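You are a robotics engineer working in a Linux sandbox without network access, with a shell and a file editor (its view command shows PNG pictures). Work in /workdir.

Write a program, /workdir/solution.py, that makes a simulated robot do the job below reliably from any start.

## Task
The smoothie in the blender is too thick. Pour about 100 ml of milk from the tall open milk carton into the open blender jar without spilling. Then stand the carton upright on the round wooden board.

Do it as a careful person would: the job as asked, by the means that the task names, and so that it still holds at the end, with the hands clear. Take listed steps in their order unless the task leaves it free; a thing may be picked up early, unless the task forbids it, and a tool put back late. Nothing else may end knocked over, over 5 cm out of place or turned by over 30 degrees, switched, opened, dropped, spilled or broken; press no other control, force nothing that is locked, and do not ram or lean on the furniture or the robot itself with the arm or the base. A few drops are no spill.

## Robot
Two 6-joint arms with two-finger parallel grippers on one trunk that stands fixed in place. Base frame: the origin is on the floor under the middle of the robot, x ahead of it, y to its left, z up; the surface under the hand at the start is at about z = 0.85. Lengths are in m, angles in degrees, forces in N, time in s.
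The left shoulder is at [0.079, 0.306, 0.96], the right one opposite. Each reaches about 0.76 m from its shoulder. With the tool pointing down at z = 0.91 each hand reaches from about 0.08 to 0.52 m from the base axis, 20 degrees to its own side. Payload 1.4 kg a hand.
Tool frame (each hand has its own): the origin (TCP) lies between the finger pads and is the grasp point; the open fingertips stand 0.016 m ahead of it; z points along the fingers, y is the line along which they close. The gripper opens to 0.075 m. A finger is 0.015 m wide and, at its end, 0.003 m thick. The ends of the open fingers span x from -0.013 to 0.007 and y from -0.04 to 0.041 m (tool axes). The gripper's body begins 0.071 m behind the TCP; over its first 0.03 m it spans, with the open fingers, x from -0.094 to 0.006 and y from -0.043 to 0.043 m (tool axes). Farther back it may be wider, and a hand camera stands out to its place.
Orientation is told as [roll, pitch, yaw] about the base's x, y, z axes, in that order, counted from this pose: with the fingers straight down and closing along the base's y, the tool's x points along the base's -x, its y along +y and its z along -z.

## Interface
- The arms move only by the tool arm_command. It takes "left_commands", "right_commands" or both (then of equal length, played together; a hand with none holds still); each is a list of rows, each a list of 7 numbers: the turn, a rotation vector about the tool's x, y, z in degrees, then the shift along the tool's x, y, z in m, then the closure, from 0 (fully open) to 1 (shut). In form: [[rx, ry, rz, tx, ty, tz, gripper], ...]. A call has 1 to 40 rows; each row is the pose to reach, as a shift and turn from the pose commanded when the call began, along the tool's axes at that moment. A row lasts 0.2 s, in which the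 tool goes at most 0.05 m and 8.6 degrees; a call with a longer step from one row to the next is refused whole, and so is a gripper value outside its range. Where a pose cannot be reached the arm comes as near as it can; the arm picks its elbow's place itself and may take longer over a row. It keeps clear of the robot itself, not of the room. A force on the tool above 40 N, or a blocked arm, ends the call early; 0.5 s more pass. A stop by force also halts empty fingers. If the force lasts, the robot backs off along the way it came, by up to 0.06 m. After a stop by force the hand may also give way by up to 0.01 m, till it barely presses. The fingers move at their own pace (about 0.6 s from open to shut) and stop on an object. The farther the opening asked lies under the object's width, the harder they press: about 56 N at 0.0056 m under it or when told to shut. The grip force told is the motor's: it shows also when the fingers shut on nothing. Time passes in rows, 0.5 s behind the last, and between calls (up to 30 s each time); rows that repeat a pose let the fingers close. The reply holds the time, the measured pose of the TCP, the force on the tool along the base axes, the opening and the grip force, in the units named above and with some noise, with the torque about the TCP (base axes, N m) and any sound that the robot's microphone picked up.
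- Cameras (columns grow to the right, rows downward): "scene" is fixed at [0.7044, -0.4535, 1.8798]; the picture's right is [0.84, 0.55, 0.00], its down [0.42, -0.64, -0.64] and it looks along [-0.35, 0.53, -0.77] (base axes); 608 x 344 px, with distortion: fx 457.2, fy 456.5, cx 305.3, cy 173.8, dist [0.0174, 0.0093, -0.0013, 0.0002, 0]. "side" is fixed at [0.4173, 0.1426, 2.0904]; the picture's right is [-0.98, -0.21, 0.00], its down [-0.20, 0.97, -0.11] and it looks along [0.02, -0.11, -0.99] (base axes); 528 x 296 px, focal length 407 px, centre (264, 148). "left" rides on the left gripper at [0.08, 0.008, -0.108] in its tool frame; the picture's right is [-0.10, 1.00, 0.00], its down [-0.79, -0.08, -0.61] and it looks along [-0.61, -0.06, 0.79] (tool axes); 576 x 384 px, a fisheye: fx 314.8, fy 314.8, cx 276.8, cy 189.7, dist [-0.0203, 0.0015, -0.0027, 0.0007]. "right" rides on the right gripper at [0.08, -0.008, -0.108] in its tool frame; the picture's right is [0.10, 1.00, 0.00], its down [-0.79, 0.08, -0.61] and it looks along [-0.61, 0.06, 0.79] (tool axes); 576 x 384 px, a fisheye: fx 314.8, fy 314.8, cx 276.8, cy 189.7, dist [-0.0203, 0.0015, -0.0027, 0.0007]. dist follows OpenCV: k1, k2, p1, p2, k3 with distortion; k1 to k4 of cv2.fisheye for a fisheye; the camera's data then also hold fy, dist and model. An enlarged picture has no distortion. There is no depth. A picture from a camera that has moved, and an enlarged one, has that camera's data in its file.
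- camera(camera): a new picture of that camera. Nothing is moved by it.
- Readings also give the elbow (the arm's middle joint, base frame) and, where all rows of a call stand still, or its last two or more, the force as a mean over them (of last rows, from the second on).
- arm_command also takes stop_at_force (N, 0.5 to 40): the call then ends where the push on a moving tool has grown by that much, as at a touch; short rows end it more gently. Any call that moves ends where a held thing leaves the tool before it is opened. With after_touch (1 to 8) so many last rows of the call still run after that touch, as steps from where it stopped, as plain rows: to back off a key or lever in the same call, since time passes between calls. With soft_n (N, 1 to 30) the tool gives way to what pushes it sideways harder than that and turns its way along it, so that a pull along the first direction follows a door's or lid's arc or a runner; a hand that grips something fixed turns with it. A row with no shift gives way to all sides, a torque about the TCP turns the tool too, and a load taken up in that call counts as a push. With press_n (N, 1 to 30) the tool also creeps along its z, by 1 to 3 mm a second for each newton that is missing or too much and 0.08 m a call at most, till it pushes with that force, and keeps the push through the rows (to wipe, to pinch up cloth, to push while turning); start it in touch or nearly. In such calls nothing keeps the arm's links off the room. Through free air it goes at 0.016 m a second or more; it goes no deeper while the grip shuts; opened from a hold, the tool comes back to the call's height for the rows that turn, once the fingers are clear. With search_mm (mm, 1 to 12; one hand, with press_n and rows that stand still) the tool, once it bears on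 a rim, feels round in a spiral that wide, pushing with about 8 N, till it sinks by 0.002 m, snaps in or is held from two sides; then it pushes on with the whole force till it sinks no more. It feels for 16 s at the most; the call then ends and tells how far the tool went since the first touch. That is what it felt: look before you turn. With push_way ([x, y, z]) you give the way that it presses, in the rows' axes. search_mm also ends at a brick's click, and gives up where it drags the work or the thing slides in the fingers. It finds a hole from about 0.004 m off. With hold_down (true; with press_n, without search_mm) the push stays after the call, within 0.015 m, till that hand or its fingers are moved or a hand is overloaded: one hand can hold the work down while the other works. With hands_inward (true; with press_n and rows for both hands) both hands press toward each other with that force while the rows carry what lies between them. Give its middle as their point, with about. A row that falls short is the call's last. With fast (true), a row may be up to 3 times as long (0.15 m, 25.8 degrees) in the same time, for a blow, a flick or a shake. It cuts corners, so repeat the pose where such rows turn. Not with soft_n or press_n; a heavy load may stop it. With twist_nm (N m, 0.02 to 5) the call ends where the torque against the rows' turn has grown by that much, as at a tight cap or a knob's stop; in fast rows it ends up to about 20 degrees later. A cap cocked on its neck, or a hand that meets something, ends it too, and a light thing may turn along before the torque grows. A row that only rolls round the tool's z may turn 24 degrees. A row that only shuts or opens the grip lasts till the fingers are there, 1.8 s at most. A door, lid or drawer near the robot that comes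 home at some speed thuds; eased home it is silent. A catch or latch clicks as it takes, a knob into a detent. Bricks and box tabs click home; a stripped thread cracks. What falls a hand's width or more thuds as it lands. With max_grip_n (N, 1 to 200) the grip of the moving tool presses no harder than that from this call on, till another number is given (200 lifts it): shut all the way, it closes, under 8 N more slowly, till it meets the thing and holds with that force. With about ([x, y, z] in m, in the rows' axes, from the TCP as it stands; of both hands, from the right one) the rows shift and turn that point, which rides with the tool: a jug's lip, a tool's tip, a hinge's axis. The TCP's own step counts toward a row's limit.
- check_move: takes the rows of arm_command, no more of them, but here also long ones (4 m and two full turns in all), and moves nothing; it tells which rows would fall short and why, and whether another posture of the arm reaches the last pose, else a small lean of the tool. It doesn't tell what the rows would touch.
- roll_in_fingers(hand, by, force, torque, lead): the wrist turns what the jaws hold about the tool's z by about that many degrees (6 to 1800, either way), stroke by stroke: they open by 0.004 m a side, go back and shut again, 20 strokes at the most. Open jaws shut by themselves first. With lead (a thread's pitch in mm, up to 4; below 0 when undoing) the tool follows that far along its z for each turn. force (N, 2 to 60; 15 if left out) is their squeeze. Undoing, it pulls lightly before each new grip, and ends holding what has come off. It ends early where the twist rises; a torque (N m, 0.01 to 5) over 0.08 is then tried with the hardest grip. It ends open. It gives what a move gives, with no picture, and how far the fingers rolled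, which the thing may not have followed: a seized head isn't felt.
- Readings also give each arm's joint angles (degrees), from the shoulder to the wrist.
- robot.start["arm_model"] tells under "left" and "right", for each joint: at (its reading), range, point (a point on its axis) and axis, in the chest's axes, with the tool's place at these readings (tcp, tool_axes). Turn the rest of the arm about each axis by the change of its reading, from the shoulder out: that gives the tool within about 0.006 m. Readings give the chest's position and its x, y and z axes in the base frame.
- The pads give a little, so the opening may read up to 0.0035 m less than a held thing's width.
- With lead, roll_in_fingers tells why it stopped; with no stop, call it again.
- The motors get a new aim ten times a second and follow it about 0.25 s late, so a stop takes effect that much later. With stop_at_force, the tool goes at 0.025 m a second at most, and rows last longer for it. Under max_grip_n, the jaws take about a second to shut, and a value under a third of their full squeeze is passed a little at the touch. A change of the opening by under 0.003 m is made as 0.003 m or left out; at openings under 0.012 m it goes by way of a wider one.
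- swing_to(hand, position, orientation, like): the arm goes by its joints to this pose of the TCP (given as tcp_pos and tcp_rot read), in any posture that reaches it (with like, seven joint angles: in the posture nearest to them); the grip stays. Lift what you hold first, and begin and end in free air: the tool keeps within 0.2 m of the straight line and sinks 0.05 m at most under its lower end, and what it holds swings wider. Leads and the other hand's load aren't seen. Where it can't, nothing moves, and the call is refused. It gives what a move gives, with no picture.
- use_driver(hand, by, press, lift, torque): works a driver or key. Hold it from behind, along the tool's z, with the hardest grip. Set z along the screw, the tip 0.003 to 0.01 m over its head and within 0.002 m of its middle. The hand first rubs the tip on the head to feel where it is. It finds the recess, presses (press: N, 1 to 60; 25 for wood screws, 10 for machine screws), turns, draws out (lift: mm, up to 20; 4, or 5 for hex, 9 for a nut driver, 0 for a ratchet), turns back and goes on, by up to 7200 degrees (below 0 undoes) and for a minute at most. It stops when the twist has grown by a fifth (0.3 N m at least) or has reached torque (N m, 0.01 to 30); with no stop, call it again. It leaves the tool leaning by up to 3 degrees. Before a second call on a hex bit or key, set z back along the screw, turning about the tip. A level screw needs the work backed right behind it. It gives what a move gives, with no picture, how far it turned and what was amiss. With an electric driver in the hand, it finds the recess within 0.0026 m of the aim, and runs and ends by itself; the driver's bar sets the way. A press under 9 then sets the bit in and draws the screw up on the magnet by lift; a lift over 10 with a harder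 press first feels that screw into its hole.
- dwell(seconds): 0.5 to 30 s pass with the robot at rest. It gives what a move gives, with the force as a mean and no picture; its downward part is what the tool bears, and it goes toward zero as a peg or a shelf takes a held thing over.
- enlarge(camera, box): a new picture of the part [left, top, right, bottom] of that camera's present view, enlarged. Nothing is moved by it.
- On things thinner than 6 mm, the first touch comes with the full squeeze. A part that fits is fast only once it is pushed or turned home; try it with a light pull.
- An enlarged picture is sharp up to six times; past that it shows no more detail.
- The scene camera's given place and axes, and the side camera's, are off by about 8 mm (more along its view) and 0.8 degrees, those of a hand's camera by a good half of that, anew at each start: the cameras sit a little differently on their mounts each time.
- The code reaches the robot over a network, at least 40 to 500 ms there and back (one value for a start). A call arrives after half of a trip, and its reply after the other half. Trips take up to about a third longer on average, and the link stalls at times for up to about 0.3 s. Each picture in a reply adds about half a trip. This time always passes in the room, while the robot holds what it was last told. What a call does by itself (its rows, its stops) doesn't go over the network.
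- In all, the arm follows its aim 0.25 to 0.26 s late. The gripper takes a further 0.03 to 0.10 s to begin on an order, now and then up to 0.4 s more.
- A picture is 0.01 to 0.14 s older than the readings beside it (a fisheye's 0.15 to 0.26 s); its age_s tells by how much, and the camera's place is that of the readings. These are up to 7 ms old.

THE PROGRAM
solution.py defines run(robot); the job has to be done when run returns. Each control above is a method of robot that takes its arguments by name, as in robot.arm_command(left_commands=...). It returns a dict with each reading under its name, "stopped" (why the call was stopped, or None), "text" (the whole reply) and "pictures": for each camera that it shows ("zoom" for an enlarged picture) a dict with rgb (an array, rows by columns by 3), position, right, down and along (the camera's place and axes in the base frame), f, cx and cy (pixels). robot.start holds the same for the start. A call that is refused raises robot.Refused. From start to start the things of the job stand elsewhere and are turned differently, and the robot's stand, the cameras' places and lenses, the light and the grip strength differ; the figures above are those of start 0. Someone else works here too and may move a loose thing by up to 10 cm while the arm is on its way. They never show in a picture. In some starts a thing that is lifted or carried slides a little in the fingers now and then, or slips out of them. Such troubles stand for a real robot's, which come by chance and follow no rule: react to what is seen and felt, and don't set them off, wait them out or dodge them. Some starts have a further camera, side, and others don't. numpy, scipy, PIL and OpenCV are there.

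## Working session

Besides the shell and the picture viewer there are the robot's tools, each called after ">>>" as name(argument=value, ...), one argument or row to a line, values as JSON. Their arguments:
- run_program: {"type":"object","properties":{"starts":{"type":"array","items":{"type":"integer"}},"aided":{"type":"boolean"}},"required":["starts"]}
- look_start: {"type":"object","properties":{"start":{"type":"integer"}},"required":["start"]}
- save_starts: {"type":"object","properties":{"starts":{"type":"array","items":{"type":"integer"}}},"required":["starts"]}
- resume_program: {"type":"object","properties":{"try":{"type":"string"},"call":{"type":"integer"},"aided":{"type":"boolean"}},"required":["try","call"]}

Start 0 reads:
time_s: 0.0
left_tcp_pos: [0.3775, 0.4073, 0.8845]
left_tcp_rot: [0.0, 0.2, -0.6]
left_contact_force: [-0.3, -0.6, 0.1]
left_torque: [-0.03, -0.01, 0.0]
left_grip_width: 0.0749
left_gripper_force: 0.2
left_joint angles: [-16.5, 26.1, 0.0, 94.4, 59.7, 90.0, -17.1]
left_elbow: [0.1901, 0.3391, 1.1968]
right_tcp_pos: [0.3961, -0.2993, 0.8841]
right_tcp_rot: [0.0, 0.2, 0.5]
right_contact_force: [0.6, 0.5, 0.4]
right_torque: [-0.03, 0.0, -0.01]
right_grip_width: 0.0749
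right_gripper_force: 0.0
right_joint angles: [0.2, 26.8, 0.0, 93.4, 60.0, 90.0, -0.3]
right_elbow: [0.1991, -0.3, 1.1959]
chest position: [0.0001, 0.0, 0.9601]
chest axes: [[1.0, 0.0, 0.0], [0.0, 1.0, 0.0], [0.0, 0.0, 1.0]]
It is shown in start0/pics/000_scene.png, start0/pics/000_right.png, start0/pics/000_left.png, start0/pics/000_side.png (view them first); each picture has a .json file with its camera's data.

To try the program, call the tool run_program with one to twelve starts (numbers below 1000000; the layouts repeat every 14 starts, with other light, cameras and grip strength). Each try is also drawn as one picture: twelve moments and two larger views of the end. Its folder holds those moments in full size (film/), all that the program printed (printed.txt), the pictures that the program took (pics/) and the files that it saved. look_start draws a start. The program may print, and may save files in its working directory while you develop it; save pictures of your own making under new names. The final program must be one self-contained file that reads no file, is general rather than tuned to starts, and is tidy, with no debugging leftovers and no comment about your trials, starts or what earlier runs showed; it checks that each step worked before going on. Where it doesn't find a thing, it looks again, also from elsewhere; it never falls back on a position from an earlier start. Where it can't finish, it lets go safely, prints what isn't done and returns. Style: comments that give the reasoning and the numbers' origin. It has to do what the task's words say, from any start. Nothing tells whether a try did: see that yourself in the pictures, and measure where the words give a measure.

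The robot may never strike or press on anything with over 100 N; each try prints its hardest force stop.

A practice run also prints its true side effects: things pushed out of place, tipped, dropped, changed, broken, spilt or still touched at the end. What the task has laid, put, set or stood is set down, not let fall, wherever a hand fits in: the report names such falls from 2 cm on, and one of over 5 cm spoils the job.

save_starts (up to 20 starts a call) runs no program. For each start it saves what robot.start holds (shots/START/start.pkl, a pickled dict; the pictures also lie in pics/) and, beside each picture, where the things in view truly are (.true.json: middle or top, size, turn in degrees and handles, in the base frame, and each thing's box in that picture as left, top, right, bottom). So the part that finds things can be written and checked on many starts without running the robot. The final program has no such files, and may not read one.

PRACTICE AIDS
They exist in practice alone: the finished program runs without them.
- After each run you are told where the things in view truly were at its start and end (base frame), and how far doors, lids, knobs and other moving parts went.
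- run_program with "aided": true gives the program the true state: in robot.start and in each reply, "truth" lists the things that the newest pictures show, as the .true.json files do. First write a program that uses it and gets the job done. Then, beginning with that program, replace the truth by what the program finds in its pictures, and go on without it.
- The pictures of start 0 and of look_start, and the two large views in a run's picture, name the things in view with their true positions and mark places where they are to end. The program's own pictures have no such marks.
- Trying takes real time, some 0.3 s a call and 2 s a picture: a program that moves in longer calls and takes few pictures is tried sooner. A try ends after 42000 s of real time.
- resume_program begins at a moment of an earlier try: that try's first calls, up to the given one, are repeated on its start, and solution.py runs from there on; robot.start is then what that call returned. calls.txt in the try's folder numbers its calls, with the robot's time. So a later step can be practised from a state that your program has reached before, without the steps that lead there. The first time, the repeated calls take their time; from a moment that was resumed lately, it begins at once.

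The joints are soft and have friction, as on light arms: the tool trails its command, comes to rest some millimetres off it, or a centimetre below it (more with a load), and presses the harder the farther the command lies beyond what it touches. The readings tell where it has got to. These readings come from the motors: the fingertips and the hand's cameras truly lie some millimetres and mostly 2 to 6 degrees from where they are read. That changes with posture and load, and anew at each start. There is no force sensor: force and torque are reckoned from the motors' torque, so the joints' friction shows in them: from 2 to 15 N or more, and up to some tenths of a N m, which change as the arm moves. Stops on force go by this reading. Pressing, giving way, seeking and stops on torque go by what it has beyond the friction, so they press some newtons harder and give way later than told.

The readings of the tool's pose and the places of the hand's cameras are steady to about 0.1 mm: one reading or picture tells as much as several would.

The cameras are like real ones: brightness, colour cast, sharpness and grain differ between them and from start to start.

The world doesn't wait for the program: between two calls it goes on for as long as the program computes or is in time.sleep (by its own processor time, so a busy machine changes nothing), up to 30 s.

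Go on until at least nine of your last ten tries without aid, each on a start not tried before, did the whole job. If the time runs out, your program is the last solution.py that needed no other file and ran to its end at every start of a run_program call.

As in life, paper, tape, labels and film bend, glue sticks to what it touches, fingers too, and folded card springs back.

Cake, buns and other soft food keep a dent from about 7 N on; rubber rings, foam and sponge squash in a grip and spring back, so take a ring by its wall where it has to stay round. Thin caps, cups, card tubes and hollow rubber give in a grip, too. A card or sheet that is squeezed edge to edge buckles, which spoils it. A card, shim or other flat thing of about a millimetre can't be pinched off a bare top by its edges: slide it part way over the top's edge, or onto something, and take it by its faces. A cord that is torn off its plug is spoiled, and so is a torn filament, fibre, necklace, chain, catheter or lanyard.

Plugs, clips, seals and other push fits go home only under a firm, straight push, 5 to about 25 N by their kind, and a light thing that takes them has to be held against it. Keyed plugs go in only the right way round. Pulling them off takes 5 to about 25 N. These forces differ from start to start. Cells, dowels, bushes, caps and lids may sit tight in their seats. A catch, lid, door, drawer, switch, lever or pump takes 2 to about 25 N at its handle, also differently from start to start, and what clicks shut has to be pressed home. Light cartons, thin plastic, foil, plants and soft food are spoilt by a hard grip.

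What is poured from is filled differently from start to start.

```bash
cd /workdir && ls -laR . | head -50 && for f in start0/pics/*.json; do echo $f; cat $f; echo; done; nproc; free -g; python3 -c "import cv2, scipy, numpy; print(cv2.__version__, scipy.__version__, numpy.__version__)"
```

```text
.:
total 16
drwxr-xr-x  4 agent agent 4096 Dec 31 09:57 .
drwxr-xr-x 22 root  root  4096 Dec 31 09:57 ..
drwxr-xr-x  2 agent agent 4096 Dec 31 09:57 pics
drwxr-xr-x  3 agent agent 4096 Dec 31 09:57 start0

./pics:
total 8
drwxr-xr-x 2 agent agent 4096 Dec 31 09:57 .
drwxr-xr-x 4 agent agent 4096 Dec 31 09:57 ..

./start0:
total 12
drwxr-xr-x 3 agent agent 4096 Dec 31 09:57 .
drwxr-xr-x 4 agent agent 4096 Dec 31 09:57 ..
drwxr-xr-x 2 agent agent 4096 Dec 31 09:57 pics

./start0/pics:
total 1260
drwxr-xr-x 2 agent agent   4096 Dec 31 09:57 .
drwxr-xr-x 3 agent agent   4096 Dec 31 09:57 ..
-rw-r--r-- 1 agent agent    277 Jan  1  1970 000_left.json
-rw-r--r-- 1 agent agent 369839 Jan  1  1970 000_left.png
-rw-r--r-- 1 agent agent    274 Jan  1  1970 000_right.json
-rw-r--r-- 1 agent agent 268774 Jan  1  1970 000_right.png
-rw-r--r-- 1 agent agent    275 Jan  1  1970 000_scene.json
-rw-r--r-- 1 agent agent 351268 Jan  1  1970 000_scene.png
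-rw-r--r-- 1 agent agent    198 Jan  1  1970 000_side.json
-rw-r--r-- 1 agent agent 269885 Jan  1  1970 000_side.png
start0/pics/000_left.json
{"position": [0.2966, 0.4157, 0.9936], "right": [0.1075, 0.9942, -0.0022], "down": [0.7882, -0.0839, 0.6096], "along": [0.6059, -0.0673, -0.7927], "f": 314.8, "cx": 276.8, "cy": 189.7, "fy": 314.8, "dist": [-0.0203, 0.0015, -0.0027, 0.0007], "model": "fisheye", "age_s": 0.191}
start0/pics/000_right.json
{"position": [0.3165, -0.3081, 0.992], "right": [-0.1068, 0.9943, -0.0015], "down": [0.789, 0.0858, 0.6084], "along": [0.605, 0.0638, -0.7937], "f": 314.8, "cx": 276.8, "cy": 189.7, "fy": 314.8, "dist": [-0.0203, 0.0015, -0.0027, 0.0007], "model": "fisheye", "age_s": 0.165}
start0/pics/000_scene.json
{"position": [0.7044, -0.4535, 1.8798], "right": [0.8366, 0.5478, 0.0], "down": [0.422, -0.6444, -0.6377], "along": [-0.3493, 0.5335, -0.7703], "f": 457.2, "cx": 305.3, "cy": 173.8, "fy": 456.5, "dist": [0.0174, 0.0093, -0.0013, 0.0002, 0], "model": "radial", "age_s": 0.095}
start0/pics/000_side.json
{"position": [0.4173, 0.1426, 2.0904], "right": [-0.9785, -0.2061, 0.0], "down": [-0.2048, 0.9727, -0.1091], "along": [0.0225, -0.1068, -0.994], "f": 406.6, "cx": 264.0, "cy": 148.0, "age_s": 0.085}
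2
               total        used        free      shared  buff/cache   available
Mem:               3           0           3           0           0           3
Swap:              0           0           0
4.12.0 1.16.1 2.3.5
```

View /workdir/start0/pics/000_scene.png

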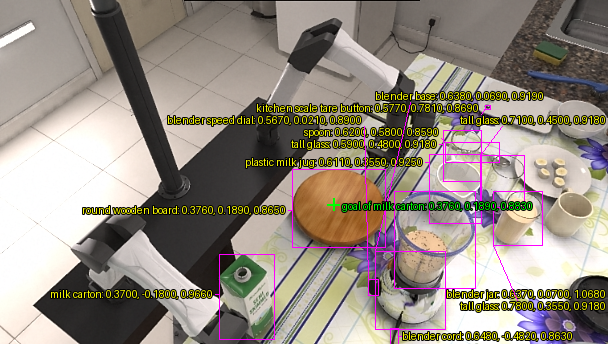

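View /workdir/start0/pics/000_right.png

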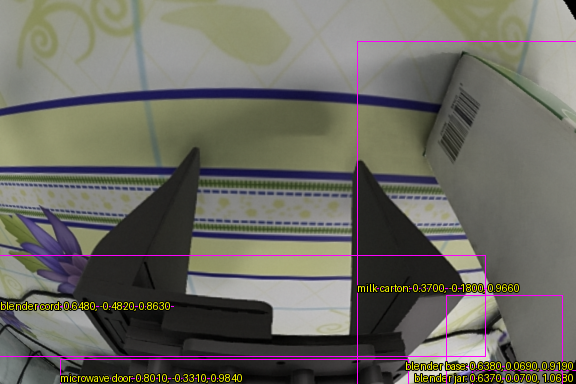

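View /workdir/start0/pics/000_left.png

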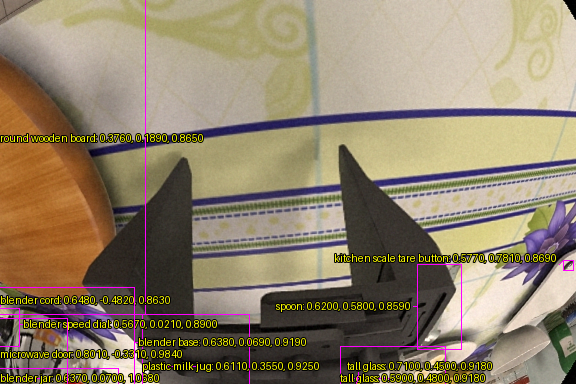

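View /workdir/start0/pics/000_side.png

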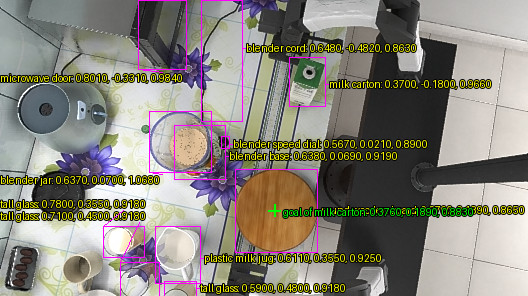

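>>> save_starts(
  starts=[0,1,2,3,4,5,6,7,8,9,10,11,12,13,14,15,16,17,18,19],
)

```text
shots/0: start.pkl, pics/000_scene.true.json, pics/000_right.true.json, pics/000_left.true.json, pics/000_side.true.json
shots/1: start.pkl, pics/000_scene.true.json, pics/000_right.true.json, pics/000_left.true.json, pics/000_side.true.json
shots/2: start.pkl, pics/000_scene.true.json, pics/000_right.true.json, pics/000_left.true.json, pics/000_side.true.json
shots/3: start.pkl, pics/000_scene.true.json, pics/000_right.true.json, pics/000_left.true.json, pics/000_side.true.json
shots/4: start.pkl, pics/000_scene.true.json, pics/000_right.true.json, pics/000_left.true.json, pics/000_side.true.json
shots/5: start.pkl, pics/000_scene.true.json, pics/000_right.true.json, pics/000_left.true.json, pics/000_side.true.json
shots/6: start.pkl, pics/000_scene.true.json, pics/000_right.true.json, pics/000_left.true.json, pics/000_side.true.json
shots/7: start.pkl, pics/000_scene.true.json, pics/000_right.true.json, pics/000_left.true.json, pics/000_side.true.json
shots/8: start.pkl, pics/000_scene.true.json, pics/000_right.true.json, pics/000_left.true.json, pics/000_side.true.json
shots/9: start.pkl, pics/000_scene.true.json, pics/000_right.true.json, pics/000_left.true.json, pics/000_side.true.json
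shots/10: start.pkl, pics/000_scene.true.json, pics/000_right.true.json, pics/000_left.true.json, pics/000_side.true.json
shots/11: start.pkl, pics/000_scene.true.json, pics/000_right.true.json, pics/000_left.true.json, pics/000_side.true.json
shots/12: start.pkl, pics/000_scene.true.json, pics/000_right.true.json, pics/000_left.true.json, pics/000_side.true.json
shots/13: start.pkl, pics/000_scene.true.json, pics/000_right.true.json, pics/000_left.true.json, pics/000_side.true.json
shots/14: start.pkl, pics/000_scene.true.json, pics/000_right.true.json, pics/000_left.true.json, pics/000_side.true.json
shots/15: start.pkl, pics/000_scene.true.json, pics/000_right.true.json, pics/000_left.true.json, pics/000_side.true.json
shots/16: start.pkl, pics/000_scene.true.json, pics/000_right.true.json, pics/000_left.true.json, pics/000_side.true.json
shots/17: start.pkl, pics/000_scene.true.json, pics/000_right.true.json, pics/000_left.true.json, pics/000_side.true.json
shots/18: start.pkl, pics/000_scene.true.json, pics/000_right.true.json, pics/000_left.true.json, pics/000_side.true.json
shots/19: start.pkl, pics/000_scene.true.json, pics/000_right.true.json, pics/000_left.true.json, pics/000_side.true.json
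```

```bash
cd /workdir && ls -R shots/0 shots/1; cat shots/0/pics/000_scene.true.json; python3 -c "
import pickle
d=pickle.load(open('shots/0/start.pkl','rb'))
for k,v in d.items():
    if k=='pictures':
        for c,p in v.items(): print(c,{a:(b if a!='rgb' else b.shape) for a,b in p.items()})
    else: print(k,v)
"
```

```text
shots/0:
pics
start.pkl

shots/0/pics:
000_left.json
000_left.png
000_left.true.json
000_right.json
000_right.png
000_right.true.json
000_scene.json
000_scene.png
000_scene.true.json
000_side.json
000_side.png
000_side.true.json

shots/1:
pics
start.pkl

shots/1/pics:
000_left.json
000_left.png
000_left.true.json
000_right.json
000_right.png
000_right.true.json
000_scene.json
000_scene.png
000_scene.true.json
000_side.json
000_side.png
000_side.true.json
{"time_s": 0.0, "things": [{"name": "milk carton", "centre": [0.37, -0.18, 0.966], "size": [0.069, 0.069, 0.233], "yaw": 84.0, "tilt": 0, "foot_top_z": [0.85, 1.083], "box": [219, 254, 274, 339]}, {"name": "blender jar", "centre": [0.637, 0.07, 1.068], "size": [0.14, 0.14, 0.188], "yaw": -90.0, "tilt": 0, "foot_top_z": [0.974, 1.162], "box": [394, 191, 475, 288]}, {"name": "round wooden board", "centre": [0.376, 0.189, 0.865], "size": [0.247, 0.247, 0.03], "yaw": -84.0, "tilt": 0, "foot_top_z": [0.85, 0.88], "box": [292, 169, 385, 247]}, {"name": "tall glass", "centre": [0.59, 0.48, 0.918], "size": [0.078, 0.076, 0.135], "yaw": -90.0, "tilt": 0, "foot_top_z": [0.85, 0.985], "box": [443, 130, 481, 181]}, {"name": "plastic milk jug", "centre": [0.611, 0.355, 0.925], "size": [0.162, 0.103, 0.15], "yaw": 120.0, "tilt": 0, "foot_top_z": [0.85, 1.0], "handles": [[0.575, 0.418, 0.94]], "box": [429, 154, 481, 223]}, {"name": "blender cord", "centre": [0.648, -0.482, 0.863], "corners": [[0.652, -0.019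, 0.861], [0.652, -0.019, 0.861], [0.63, -0.847, 0.976], [0.63, -0.847, 0.976]], "top_z": 0.99, "box": [390, 328, 398, 347]}, {"name": "spoon", "centre": [0.62, 0.58, 0.859], "size": [0.189, 0.039, 0.018], "yaw": 4.0, "tilt": 0, "foot_top_z": [0.85, 0.868], "handles": [[0.594, 0.578, 0.858]], "box": [445, 142, 499, 162]}, {"name": "tall glass", "centre": [0.71, 0.45, 0.918], "size": [0.078, 0.076, 0.135], "yaw": -90.0, "tilt": 0, "foot_top_z": [0.85, 0.985], "box": [480, 155, 524, 207]}, {"name": "blender speed dial", "centre": [0.567, 0.021, 0.89], "handles": [[0.563, 0.018, 0.89]], "moves": "turns", "axis": [0.83, 0.56, 0.0], "pivot": [0.573, 0.025, 0.89], "now": 0.0, "shut_open": [0.0, 100.0], "box": [368, 279, 378, 295]}, {"name": "tall glass", "centre": [0.78, 0.355, 0.918], "size": [0.078, 0.076, 0.135], "yaw": -90.0, "tilt": 0, "foot_top_z": [0.85, 0.985], "box": [493, 191, 542, 245]}, {"name": "microwave door", "centre": [0.801, -0.331, 0.984], "handles": [[0.749, -0.466, 0.984]], "moves": "turns", "axis": [0.0, 0.0, -1.0], "pivot": [0.787, -0.169, 0.978], "now": 0.0, "shut_open": [0.0, 100.0]}, {"name": "kitchen scale tare button", "centre": [0.577, 0.781, 0.869], "handles": [[0.577, 0.781, 0.871]], "moves": "slides", "axis": [0.0, 0.0, -1.0], "now": -0.0, "shut_open": [0.0, 0.002], "box": [485, 105, 490, 109]}, {"name": "blender base", "centre": [0.638, 0.069, 0.919], "size": [0.153, 0.153, 0.138], "yaw": -90.0, "tilt": 0, "foot_top_z": [0.85, 0.988], "box": [375, 251, 445, 329]}]}stopped None
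text time_s: 0.0
left_tcp_pos: [0.3775, 0.4073, 0.8845]
left_tcp_rot: [0.0, 0.2, -0.6]
left_contact_force: [-0.3, -0.6, 0.1]
left_torque: [-0.03, -0.01, 0.0]
left_grip_width: 0.0749
left_gripper_force: 0.2
left_joint angles: [-16.5, 26.1, 0.0, 94.4, 59.7, 90.0, -17.1]
left_elbow: [0.1901, 0.3391, 1.1968]
right_tcp_pos: [0.3961, -0.2993, 0.8841]
right_tcp_rot: [0.0, 0.2, 0.5]
right_contact_force: [0.6, 0.5, 0.4]
right_torque: [-0.03, 0.0, -0.01]
right_grip_width: 0.0749
right_gripper_force: 0.0
right_joint angles: [0.2, 26.8, 0.0, 93.4, 60.0, 90.0, -0.3]
right_elbow: [0.1991, -0.3, 1.1959]
chest position: [0.0001, 0.0, 0.9601]
chest axes: [[1.0, 0.0, 0.0], [0.0, 1.0, 0.0], [0.0, 0.0, 1.0]]
time_s 0.0
left_tcp_pos [0.3775, 0.4073, 0.8845]
left_tcp_rot [0.0, 0.2, -0.6]
left_contact_force [-0.3, -0.6, 0.1]
left_torque [-0.03, -0.01, 0.0]
left_grip_width 0.0749
left_gripper_force 0.2
left_joint angles [-16.5, 26.1, 0.0, 94.4, 59.7, 90.0, -17.1]
left_elbow [0.1901, 0.3391, 1.1968]
right_tcp_pos [0.3961, -0.2993, 0.8841]
right_tcp_rot [0.0, 0.2, 0.5]
right_contact_force [0.6, 0.5, 0.4]
right_torque [-0.03, 0.0, -0.01]
right_grip_width 0.0749
right_gripper_force 0.0
right_joint angles [0.2, 26.8, 0.0, 93.4, 60.0, 90.0, -0.3]
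right_elbow [0.1991, -0.3, 1.1959]
chest position [0.0001, 0.0, 0.9601]
chest axes [[1.0, 0.0, 0.0], [0.0, 1.0, 0.0], [0.0, 0.0, 1.0]]
scene {'position': array([ 0.7044, -0.4535,  1.8798]), 'right': array([0.8366, 0.5478, 0.    ]), 'down': array([ 0.422 , -0.6444, -0.6377]), 'along': array([-0.3493,  0.5335, -0.7703]), 'f': 457.2, 'cx': 305.3, 'cy': 173.8, 'fy': 456.5, 'dist': array([ 0.0174,  0.0093, -0.0013,  0.0002,  0.    ]), 'model': 'radial', 'age_s': 0.095, 'rgb': (344, 608, 3)}
right {'position': array([ 0.3165, -0.3081,  0.992 ]), 'right': array([-0.1068,  0.9943, -0.0015]), 'down': array([0.789 , 0.0858, 0.6084]), 'along': array([ 0.605 ,  0.0638, -0.7937]), 'f': 314.8, 'cx': 276.8, 'cy': 189.7, 'fy': 314.8, 'dist': array([-0.0203,  0.0015, -0.0027,  0.0007]), 'model': 'fisheye', 'age_s': 0.165, 'rgb': (384, 576, 3)}
left {'position': array([0.2966, 0.4157, 0.9936]), 'right': array([ 0.1075,  0.9942, -0.0022]), 'down': array([ 0.7882, -0.0839,  0.6096]), 'along': array([ 0.6059, -0.0673, -0.7927]), 'f': 314.8, 'cx': 276.8, 'cy': 189.7, 'fy': 314.8, 'dist': array([-0.0203,  0.0015, -0.0027,  0.0007]), 'model': 'fisheye', 'age_s': 0.191, 'rgb': (384, 576, 3)}
side {'position': array([0.4173, 0.1426, 2.0904]), 'right': array([-0.9785, -0.2061,  0.    ]), 'down': array([-0.2048,  0.9727, -0.1091]), 'along': array([ 0.0225, -0.1068, -0.994 ]), 'f': 406.6, 'cx': 264.0, 'cy': 148.0, 'age_s': 0.085, 'rgb': (296, 528, 3)}
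arm_model {'left': {'at': [-16.46, 26.07, 0.0, 94.38, 59.7, 90.02, -17.06], 'range': [[-148.0, 173.0], [-88.0, 118.0], [0.0, 0.0], [2.0, 175.0], [-88.0, 88.0], [2.0, 178.0], [-118.0, 118.0]], 'point': [[0.06, 0.3, -0.0409], [0.0792, 0.3056, 0.0], [0.0792, 0.3056, 0.0], [0.1904, 0.3385, 0.2371], [0.4222, 0.407, 0.1647], [0.4598, 0.4181, 0.0906], [0.4219, 0.4069, 0.0554]], 'axis': [[0.0, 0.0, -1.0], [-0.2833, 0.959, 0.0], [0.0, 0.0, 0.0], [-0.2833, 0.959, 0.0], [-0.2833, 0.959, 0.0], [0.959, 0.2833, -0.0027], [0.0027, 0.0004, 1.0]], 'slides': [False, False, False, False, False, False, False], 'tcp': [0.3775, 0.4073, -0.0755], 'tool_axes': [[-0.9999, 0.0106, 0.0027], [0.0106, 0.9999, -0.0005], [-0.0027, -0.0004, -1.0]]}, 'right': {'at': [0.18, 26.8, 0.0, 93.37, 60.04, 90.01, -0.33], 'range': [[-148.0, 173.0], [-88.0, 118.0], [0.0, 0.0], [2.0, 175.0], [-88.0, 88.0], [2.0, 178.0], [-118.0, 118.0]], 'point': [[0.06, -0.3, -0.0409], [0.08, -0.2999, 0.0], [0.08, -0.2999, 0.0], [0.199, -0.2995, 0.2356], [0.441, -0.2988, 0.1644], [0.4802, -0.2987, 0.0902], [0.4406, -0.2988, 0.0551]], 'axis': [[0.0, 0.0, 1.0], [-0.0032, 1.0, 0.0], [0.0, 0.0, 0.0], [-0.0032, 1.0, 0.0], [-0.0032, 1.0, 0.0], [-1.0, -0.0032, 0.0036], [-0.0036, -0.0002, -1.0]], 'slides': [False, False, False, False, False, False, False], 'tcp': [0.3961, -0.2992, -0.0758], 'tool_axes': [[-1.0, -0.009, 0.0036], [-0.009, 1.0, -0.0002], [-0.0036, -0.0002, -1.0]]}}
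```

```bash
cd /workdir && cat > summ.py <<'E'
import pickle,json,glob,sys,os
import numpy as np
for s in sorted(int(x) for x in os.listdir('shots')):
    d=pickle.load(open(f'shots/{s}/start.pkl','rb'))
    T={}
    for f in glob.glob(f'shots/{s}/pics/*.true.json'):
        for t in json.load(open(f))['things']: T[(t['name'],tuple(t['centre']))]=t
    print('==',s,list(d['pictures']),d['left_tcp_pos'],d['right_tcp_pos'],d['chest position'], d['arm_model']['left']['point'][0])
    for c in ('scene','side'):
        if c in d['pictures']:
            p=d['pictures'][c]; print('   cam',c,p['position'],p['along'],p['f'],p['rgb'].shape)
    p=d['pictures']['left'];print('   hand',p['f'],p['rgb'].shape,p.get('model'))
    for (n,c),t in T.items():
        if n in('milk carton','blender jar','round wooden board'): print('  ',n,c,t['size'],t['yaw'],t['foot_top_z'],t.get('handles',''))
    print('   others',sorted(set(n for n,c in T if n not in('milk carton','blender jar','round wooden board'))))
E
python3 summ.py
python3 -c "
from PIL import Image
for k,(a,b) in enumerate([(0,6),(6,12),(12,18)]):
    W=Image.new('RGB',(1400,1300))
    for i,s in enumerate(range(a,b)):
        im=Image.open(f'shots/{s}/pics/000_scene.png'); im.thumbnail((700,430)); W.paste(im,((i%2)*700,(i//2)*430))
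    W.save(f'pics/m{k}.png')
"
```

```text
== 0 ['scene', 'right', 'left', 'side'] [0.3775, 0.4073, 0.8845] [0.3961, -0.2993, 0.8841] [0.0001, 0.0, 0.9601] [0.06, 0.3, -0.0409]
   cam scene [ 0.7044 -0.4535  1.8798] [-0.3493  0.5335 -0.7703] 457.2 (344, 608, 3)
   cam side [0.4173 0.1426 2.0904] [ 0.0225 -0.1068 -0.994 ] 406.6 (296, 528, 3)
   hand 314.8 (384, 576, 3) fisheye
   milk carton (0.37, -0.18, 0.966) [0.069, 0.069, 0.233] 84.0 [0.85, 1.083] 
   blender jar (0.637, 0.07, 1.068) [0.14, 0.14, 0.188] -90.0 [0.974, 1.162] 
   round wooden board (0.376, 0.189, 0.865) [0.247, 0.247, 0.03] -84.0 [0.85, 0.88] 
   others ['blender base', 'blender cord', 'blender speed dial', 'kitchen scale tare button', 'microwave door', 'plastic milk jug', 'spoon', 'tall glass']
== 1 ['scene', 'right', 'left', 'side'] [0.237, 0.4634, 1.0346] [0.3035, -0.3013, 1.0333] [-0.0, 0.0002, 0.9599] [0.06, 0.3, -0.0409]
   cam scene [0.6759 0.833  1.6365] [-0.3062 -0.8009 -0.5146] 329.5 (344, 608, 3)
   cam side [ 0.413  -0.1221  2.0814] [ 0.0289  0.1979 -0.9798] 362.6 (296, 528, 3)
   hand 314.8 (384, 576, 3) fisheye
   milk carton (0.413, -0.188, 0.966) [0.069, 0.069, 0.233] 89.0 [0.85, 1.083] 
   blender jar (0.637, -0.03, 1.068) [0.14, 0.14, 0.188] -90.0 [0.974, 1.162] 
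   round wooden board (0.373, 0.257, 0.865) [0.247, 0.247, 0.03] -83.0 [0.85, 0.88] 
   others ['blender base', 'blender speed dial', 'kitchen scale tare button', 'plastic milk jug', 'tall glass', 'top drawer']
== 2 ['scene', 'right', 'left', 'side'] [0.3058, 0.2998, 0.8844] [0.3781, -0.4094, 0.8846] [-0.0, -0.0, 0.9601] [0.06, 0.3, -0.0409]
   cam scene [ 0.1484 -0.5984  1.8774] [ 0.2567  0.5746 -0.7771] 302.3 (344, 608, 3)
   cam side [0.3193 0.2097 2.0642] [ 0.1165 -0.2177 -0.969 ] 351.8 (296, 528, 3)
   hand 314.8 (384, 576, 3) fisheye
   milk carton (0.483, -0.265, 0.966) [0.069, 0.069, 0.233] 37.0 [0.85, 1.083] 
   blender jar (0.637, -0.03, 1.068) [0.14, 0.14, 0.188] -90.0 [0.974, 1.162] 
   round wooden board (0.41, 0.15, 0.865) [0.247, 0.247, 0.03] -90.0 [0.85, 0.88] 
   others ['blender cord', 'blender speed dial', 'microwave door', 'plastic milk jug', 'right cupboard door', 'second drawer', 'spoon', 'tall glass', 'top drawer']
== 3 ['scene', 'right', 'left', 'side'] [0.3789, 0.41, 0.8862] [0.3058, -0.2983, 0.8842] [-0.0001, 0.0, 0.96] [0.06, 0.3, -0.0409]
   cam scene [0.2073 0.637  1.8616] [ 0.1935 -0.6197 -0.7606] 290.2 (344, 608, 3)
   cam side [ 0.4556 -0.2511  2.053 ] [ 0.0048  0.2321 -0.9727] 406.6 (296, 528, 3)
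   hand 314.8 (384, 576, 3) fisheye
   milk carton (0.481, -0.245, 0.966) [0.069, 0.069, 0.233] -123.0 [0.85, 1.083] 
   blender jar (0.637, -0.03, 1.068) [0.14, 0.14, 0.188] -90.0 [0.974, 1.162] 
   round wooden board (0.377, 0.151, 0.865) [0.247, 0.247, 0.03] 91.0 [0.85, 0.88] 
   others ['blender base', 'blender speed dial', 'frozen banana chunk', 'kitchen scale tare button', 'plastic milk jug', 'right cupboard door', 'second drawer', 'spoon', 'tall glass', 'top drawer']
== 4 ['scene', 'right', 'left', 'side'] [0.379, 0.4068, 0.8865] [0.3986, -0.3029, 0.8859] [-0.0001, -0.0001, 0.9601] [0.06, 0.3, -0.0409]
   cam scene [ 0.2039 -0.483   1.8886] [ 0.2235  0.5465 -0.8071] 320.9 (344, 608, 3)
   cam side [0.3499 0.0845 2.0912] [ 0.058  -0.1499 -0.987 ] 315.9 (296, 528, 3)
   hand 314.8 (384, 576, 3) fisheye
   milk carton (0.369, -0.202, 0.966) [0.069, 0.069, 0.233] 4.0 [0.85, 1.083] 
   blender jar (0.637, 0.02, 1.068) [0.14, 0.14, 0.188] -90.0 [0.974, 1.162] 
   round wooden board (0.41, 0.2, 0.865) [0.247, 0.247, 0.03] -90.0 [0.85, 0.88] 
   others ['blender base', 'blender cord', 'blender speed dial', 'kitchen scale tare button', 'microwave door', 'plastic milk jug', 'right cupboard door', 'second drawer', 'spoon', 'tall glass', 'top drawer']
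== 5 ['scene', 'right', 'left', 'side'] [0.3071, 0.2977, 0.8853] [0.3978, -0.3012, 0.8843] [-0.0001, 0.0001, 0.9599] [0.06, 0.3, -0.0409]
   cam scene [0.2657 0.8633 2.0507] [ 0.1164 -0.6769 -0.7268] 443.6 (344, 608, 3)
   cam side [0.0827 0.0627 1.9962] [ 0.4411 -0.0865 -0.8933] 289.6 (296, 528, 3)
   hand 314.8 (384, 576, 3) fisheye
   milk carton (0.481, -0.135, 0.966) [0.069, 0.069, 0.233] -130.0 [0.85, 1.083] 
   blender jar (0.637, -0.03, 1.068) [0.14, 0.14, 0.188] -90.0 [0.974, 1.162] 
   round wooden board (0.41, 0.15, 0.865) [0.247, 0.247, 0.03] -90.0 [0.85, 0.88] 
   others ['blender base', 'blender cord', 'blender speed dial', 'microwave door', 'plastic milk jug', 'right cupboard door', 'second drawer', 'spoon', 'tall glass', 'top drawer']
== 6 ['scene', 'right', 'left', 'side'] [0.38, 0.4074, 0.8863] [0.3044, -0.2998, 0.8847] [0.0, 0.0001, 0.9601] [0.06, 0.3, -0.0409]
   cam scene [0.1629 0.9955 1.9832] [ 0.1906 -0.7179 -0.6695] 410.6 (344, 608, 3)
   cam side [ 0.3865 -0.1566  2.0817] [ 0.0406  0.1398 -0.9893] 400.8 (296, 528, 3)
   hand 314.8 (384, 576, 3) fisheye
   milk carton (0.505, -0.264, 0.966) [0.069, 0.069, 0.233] -113.0 [0.85, 1.083] 
   blender jar (0.637, 0.02, 1.068) [0.14, 0.14, 0.188] -90.0 [0.974, 1.162] 
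   round wooden board (0.41, 0.2, 0.865) [0.247, 0.247, 0.03] -90.0 [0.85, 0.88] 
   others ['blender cord', 'blender speed dial', 'frozen banana chunk', 'kitchen scale tare button', 'plastic milk jug', 'right cupboard door', 'second drawer', 'spoon', 'tall glass', 'top drawer']
== 7 ['scene', 'right', 'left', 'side'] [0.293, 0.3776, 0.8847] [0.398, -0.2994, 0.8843] [0.0, 0.0, 0.9601] [0.06, 0.3, -0.0409]
   cam scene [ 0.0999 -0.7039  2.1609] [ 0.2309  0.5679 -0.79  ] 441.6 (344, 608, 3)
   cam side [ 0.5042 -0.2801  2.0442] [-0.0891  0.3292 -0.94  ] 406.6 (296, 528, 3)
   hand 314.8 (384, 576, 3) fisheye
   milk carton (0.396, -0.162, 0.966) [0.069, 0.069, 0.233] 85.0 [0.85, 1.083] 
   blender jar (0.637, 0.07, 1.068) [0.14, 0.14, 0.188] -90.0 [0.974, 1.162] 
   round wooden board (0.41, 0.25, 0.865) [0.247, 0.247, 0.03] -90.0 [0.85, 0.88] 
   others ['blender base', 'blender cord', 'blender speed dial', 'microwave door', 'plastic milk jug', 'right cupboard door', 'spoon', 'tall glass', 'top drawer']
== 8 ['scene', 'right', 'left', 'side'] [0.3069, 0.3018, 0.8845] [0.4991, -0.3049, 0.8803] [-0.0, -0.0002, 0.9599] [0.06, 0.3, -0.0409]
   cam scene [0.2492 0.6283 1.8046] [ 0.1875 -0.675  -0.7136] 283.9 (344, 608, 3)
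   cam side [ 0.3967 -0.1516  2.0757] [ 0.0833  0.1086 -0.9906] 354.8 (296, 528, 3)
   hand 314.8 (384, 576, 3) fisheye
   milk carton (0.424, -0.218, 0.966) [0.069, 0.069, 0.233] -112.0 [0.85, 1.083] 
   blender jar (0.687, -0.08, 1.068) [0.14, 0.14, 0.188] -90.0 [0.974, 1.162] 
   round wooden board (0.432, 0.184, 0.865) [0.247, 0.247, 0.03] 178.0 [0.85, 0.88] 
   others ['blender base', 'blender cord', 'blender speed dial', 'lid', 'microwave door', 'plastic milk jug', 'right cupboard door', 'second drawer', 'spoon', 'tall glass', 'top drawer']
== 9 ['scene', 'right', 'left', 'side'] [0.3966, 0.2978, 0.8852] [0.398, -0.2997, 0.8843] [-0.0001, 0.0002, 0.9602] [0.06, 0.3, -0.0409]
   cam scene [ 0.0793 -0.4383  1.8336] [ 0.4607  0.5344 -0.7087] 384.4 (344, 608, 3)
   cam side [-0.0084  0.1327  2.3045] [ 0.4205 -0.1299 -0.898 ] 405.7 (296, 528, 3)
   hand 314.8 (384, 576, 3) fisheye
   milk carton (0.455, -0.159, 0.966) [0.069, 0.069, 0.233] 57.0 [0.85, 1.083] 
   blender jar (0.687, -0.08, 1.068) [0.14, 0.14, 0.188] -90.0 [0.974, 1.162] 
   round wooden board (0.421, 0.049, 0.865) [0.247, 0.247, 0.03] 176.0 [0.85, 0.88] 
   others ['blender base', 'blender cord', 'blender speed dial', 'kitchen scale tare button', 'plastic milk jug', 'right cupboard door', 'second drawer', 'spoon', 'tall glass', 'top drawer']
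== 10 ['scene', 'right', 'left', 'side'] [0.3781, 0.4088, 0.8846] [0.3976, -0.2998, 0.8839] [0.0001, 0.0, 0.9599] [0.06, 0.3, -0.0409]
   cam scene [-0.0138 -0.7826  2.0165] [ 0.3295  0.6328 -0.7007] 443.4 (344, 608, 3)
   cam side [0.121  0.0732 2.0444] [ 0.3794 -0.0225 -0.925 ] 296.8 (296, 528, 3)
   hand 314.8 (384, 576, 3) fisheye
   milk carton (0.496, -0.085, 0.966) [0.069, 0.069, 0.233] 83.0 [0.85, 1.083] 
   blender jar (0.637, -0.03, 1.068) [0.14, 0.14, 0.188] -90.0 [0.974, 1.162] 
   round wooden board (0.382, 0.195, 0.865) [0.247, 0.247, 0.03] 92.0 [0.85, 0.88] 
   others ['blender base', 'blender cord', 'blender speed dial', 'frozen banana chunk', 'kitchen scale tare button', 'plastic milk jug', 'right cupboard door', 'second drawer', 'spoon', 'tall glass', 'top drawer']
== 11 ['scene', 'right', 'left', 'side'] [0.3982, 0.2978, 0.8852] [0.398, -0.3002, 0.8843] [0.0, 0.0001, 0.96] [0.06, 0.3, -0.0409]
   cam scene [ 0.1732 -0.6981  1.6581] [ 0.2618  0.773  -0.5779] 294.5 (344, 608, 3)
   cam side [ 0.2637 -0.1116  2.0422] [ 0.1789  0.1672 -0.9696] 380.7 (296, 528, 3)
   hand 314.8 (384, 576, 3) fisheye
   milk carton (0.423, -0.085, 0.966) [0.069, 0.069, 0.233] -175.0 [0.85, 1.083] 
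   blender jar (0.637, -0.03, 1.068) [0.14, 0.14, 0.188] -90.0 [0.974, 1.162] 
   round wooden board (0.37, 0.132, 0.865) [0.247, 0.247, 0.03] -180.0 [0.85, 0.88] 
   others ['blender base', 'blender cord', 'blender speed dial', 'kitchen scale tare button', 'microwave door', 'plastic milk jug', 'right cupboard door', 'second drawer', 'spoon', 'tall glass', 'top drawer']
== 12 ['scene', 'right', 'left', 'side'] [0.3072, 0.2991, 0.8848] [0.3988, -0.3002, 0.8837] [-0.0002, -0.0, 0.9599] [0.06, 0.3, -0.0409]
   cam scene [ 0.2085 -0.5575  1.8366] [ 0.2339  0.6065 -0.7599] 323.2 (344, 608, 3)
   cam side [0.2205 0.1271 2.0363] [ 0.2254 -0.1896 -0.9557] 304.7 (296, 528, 3)
   hand 314.8 (384, 576, 3) fisheye
   milk carton (0.447, -0.128, 0.966) [0.069, 0.069, 0.233] -54.0 [0.85, 1.083] 
   blender jar (0.637, -0.03, 1.068) [0.14, 0.14, 0.188] -90.0 [0.974, 1.162] 
   round wooden board (0.41, 0.15, 0.865) [0.247, 0.247, 0.03] -90.0 [0.85, 0.88] 
   others ['blender base', 'blender cord', 'blender speed dial', 'microwave door', 'plastic milk jug', 'right cupboard door', 'second drawer', 'spoon', 'tall glass', 'top drawer']
== 13 ['scene', 'right', 'left', 'side'] [0.3057, 0.2983, 0.8845] [0.3066, -0.2977, 0.8842] [-0.0002, 0.0001, 0.96] [0.06, 0.3, -0.0409]
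   cam scene [ 0.5177 -0.5582  1.8663] [-0.0707  0.6043 -0.7936] 425.2 (344, 608, 3)
   cam side [0.1649 0.2005 2.0119] [ 0.2682 -0.2752 -0.9232] 289.8 (296, 528, 3)
   hand 314.8 (384, 576, 3) fisheye
   milk carton (0.488, -0.224, 0.966) [0.069, 0.069, 0.233] 157.0 [0.85, 1.083] 
   blender jar (0.637, -0.03, 1.068) [0.14, 0.14, 0.188] -90.0 [0.974, 1.162] 
   round wooden board (0.377, 0.144, 0.865) [0.247, 0.247, 0.03] 93.0 [0.85, 0.88] 
   others ['blender base', 'blender cord', 'blender speed dial', 'plastic milk jug', 'right cupboard door', 'second drawer', 'spoon', 'tall glass', 'top drawer']
== 14 ['scene', 'right', 'left', 'side'] [0.3776, 0.4073, 0.8845] [0.3959, -0.2993, 0.8843] [0.0, -0.0001, 0.96] [0.06, 0.3, -0.0409]
   cam scene [ 0.3425 -0.613   1.7963] [ 0.0574  0.7474 -0.6619] 384.4 (344, 608, 3)
   cam side [ 0.1303 -0.0617  2.0411] [ 0.3205  0.1306 -0.9382] 267.9 (296, 528, 3)
   hand 314.8 (384, 576, 3) fisheye
   milk carton (0.37, -0.18, 0.966) [0.069, 0.069, 0.233] 84.0 [0.85, 1.083] 
   blender jar (0.637, 0.07, 1.068) [0.14, 0.14, 0.188] -90.0 [0.974, 1.162] 
   round wooden board (0.376, 0.189, 0.865) [0.247, 0.247, 0.03] -84.0 [0.85, 0.88] 
   others ['blender base', 'blender cord', 'blender speed dial', 'kitchen scale tare button', 'microwave door', 'plastic milk jug', 'right cupboard door', 'spoon', 'tall glass', 'top drawer']
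== 15 ['scene', 'right', 'left', 'side'] [0.237, 0.4634, 1.0345] [0.3035, -0.3013, 1.0336] [0.0003, -0.0, 0.9599] [0.06, 0.3, -0.0409]
   cam scene [0.8499 0.6478 1.7578] [-0.4697 -0.6275 -0.621 ] 400.1 (344, 608, 3)
   cam side [0.3156 0.0632 2.0983] [ 0.1443  0.0042 -0.9895] 325.4 (296, 528, 3)
   hand 314.8 (384, 576, 3) fisheye
   milk carton (0.413, -0.188, 0.966) [0.069, 0.069, 0.233] 89.0 [0.85, 1.083] 
   blender jar (0.637, -0.03, 1.068) [0.14, 0.14, 0.188] -90.0 [0.974, 1.162] 
   round wooden board (0.373, 0.257, 0.865) [0.247, 0.247, 0.03] -83.0 [0.85, 0.88] 
   others ['blender base', 'blender speed dial', 'kitchen scale tare button', 'plastic milk jug', 'tall glass', 'top drawer']
== 16 ['scene', 'right', 'left', 'side'] [0.3057, 0.3001, 0.8844] [0.378, -0.4093, 0.8846] [-0.0002, 0.0, 0.9598] [0.06, 0.3, -0.0409]
   cam scene [-0.0845 -0.5792  1.7433] [ 0.5058  0.5897 -0.6296] 297.4 (344, 608, 3)
   cam side [ 0.5161 -0.2015  2.0955] [-0.0751  0.1774 -0.9813] 385.2 (296, 528, 3)
   hand 314.8 (384, 576, 3) fisheye
   milk carton (0.483, -0.265, 0.966) [0.069, 0.069, 0.233] 37.0 [0.85, 1.083] 
   blender jar (0.637, -0.03, 1.068) [0.14, 0.14, 0.188] -90.0 [0.974, 1.162] 
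   round wooden board (0.41, 0.15, 0.865) [0.247, 0.247, 0.03] -90.0 [0.85, 0.88] 
   others ['blender cord', 'blender speed dial', 'microwave door', 'plastic milk jug', 'right cupboard door', 'second drawer', 'spoon', 'tall glass', 'top drawer']
== 17 ['scene', 'right', 'left', 'side'] [0.3788, 0.4099, 0.8862] [0.3061, -0.2985, 0.8841] [-0.0001, 0.0001, 0.96] [0.06, 0.3, -0.0409]
   cam scene [0.1169 0.8205 2.1519] [ 0.21   -0.589  -0.7804] 412.6 (344, 608, 3)
   cam side [ 0.333  -0.0562  2.0954] [ 0.0522  0.0593 -0.9969] 406.6 (296, 528, 3)
   hand 314.8 (384, 576, 3) fisheye
   milk carton (0.481, -0.245, 0.966) [0.069, 0.069, 0.233] -123.0 [0.85, 1.083] 
   blender jar (0.637, -0.03, 1.068) [0.14, 0.14, 0.188] -90.0 [0.974, 1.162] 
   round wooden board (0.377, 0.151, 0.865) [0.247, 0.247, 0.03] 91.0 [0.85, 0.88] 
   others ['blender base', 'blender speed dial', 'frozen banana chunk', 'kitchen scale tare button', 'plastic milk jug', 'right cupboard door', 'second drawer', 'spoon', 'tall glass', 'top drawer']
== 18 ['scene', 'right', 'left', 'side'] [0.3792, 0.4066, 0.8865] [0.3987, -0.3029, 0.8856] [-0.0, 0.0001, 0.96] [0.06, 0.3, -0.0409]
   cam scene [ 0.7476 -0.4125  1.8905] [-0.4     0.4579 -0.7939] 457.2 (344, 608, 3)
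   cam side [0.1439 0.0809 2.0525] [ 0.3476 -0.0826 -0.934 ] 301.7 (296, 528, 3)
   hand 314.8 (384, 576, 3) fisheye
   milk carton (0.369, -0.202, 0.966) [0.069, 0.069, 0.233] 4.0 [0.85, 1.083] 
   blender jar (0.637, 0.02, 1.068) [0.14, 0.14, 0.188] -90.0 [0.974, 1.162] 
   round wooden board (0.41, 0.2, 0.865) [0.247, 0.247, 0.03] -90.0 [0.85, 0.88] 
   others ['blender base', 'blender cord', 'blender speed dial', 'kitchen scale tare button', 'microwave door', 'plastic milk jug', 'right cupboard door', 'second drawer', 'spoon', 'tall glass', 'top drawer']
== 19 ['scene', 'right', 'left', 'side'] [0.3071, 0.2976, 0.8853] [0.3978, -0.3012, 0.8842] [-0.0001, 0.0, 0.96] [0.06, 0.3, -0.0409]
   cam scene [0.1911 0.4649 1.8975] [ 0.2583 -0.5141 -0.818 ] 304.8 (344, 608, 3)
   cam side [ 0.531  -0.1247  2.0575] [-0.1183  0.1462 -0.9822] 398.6 (296, 528, 3)
   hand 314.8 (384, 576, 3) fisheye
   milk carton (0.481, -0.135, 0.966) [0.069, 0.069, 0.233] -130.0 [0.85, 1.083] 
   blender jar (0.637, -0.03, 1.068) [0.14, 0.14, 0.188] -90.0 [0.974, 1.162] 
   round wooden board (0.41, 0.15, 0.865) [0.247, 0.247, 0.03] -90.0 [0.85, 0.88] 
   others ['blender base', 'blender cord', 'blender speed dial', 'microwave door', 'plastic milk jug', 'right cupboard door', 'second drawer', 'spoon', 'tall glass', 'top drawer']
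```

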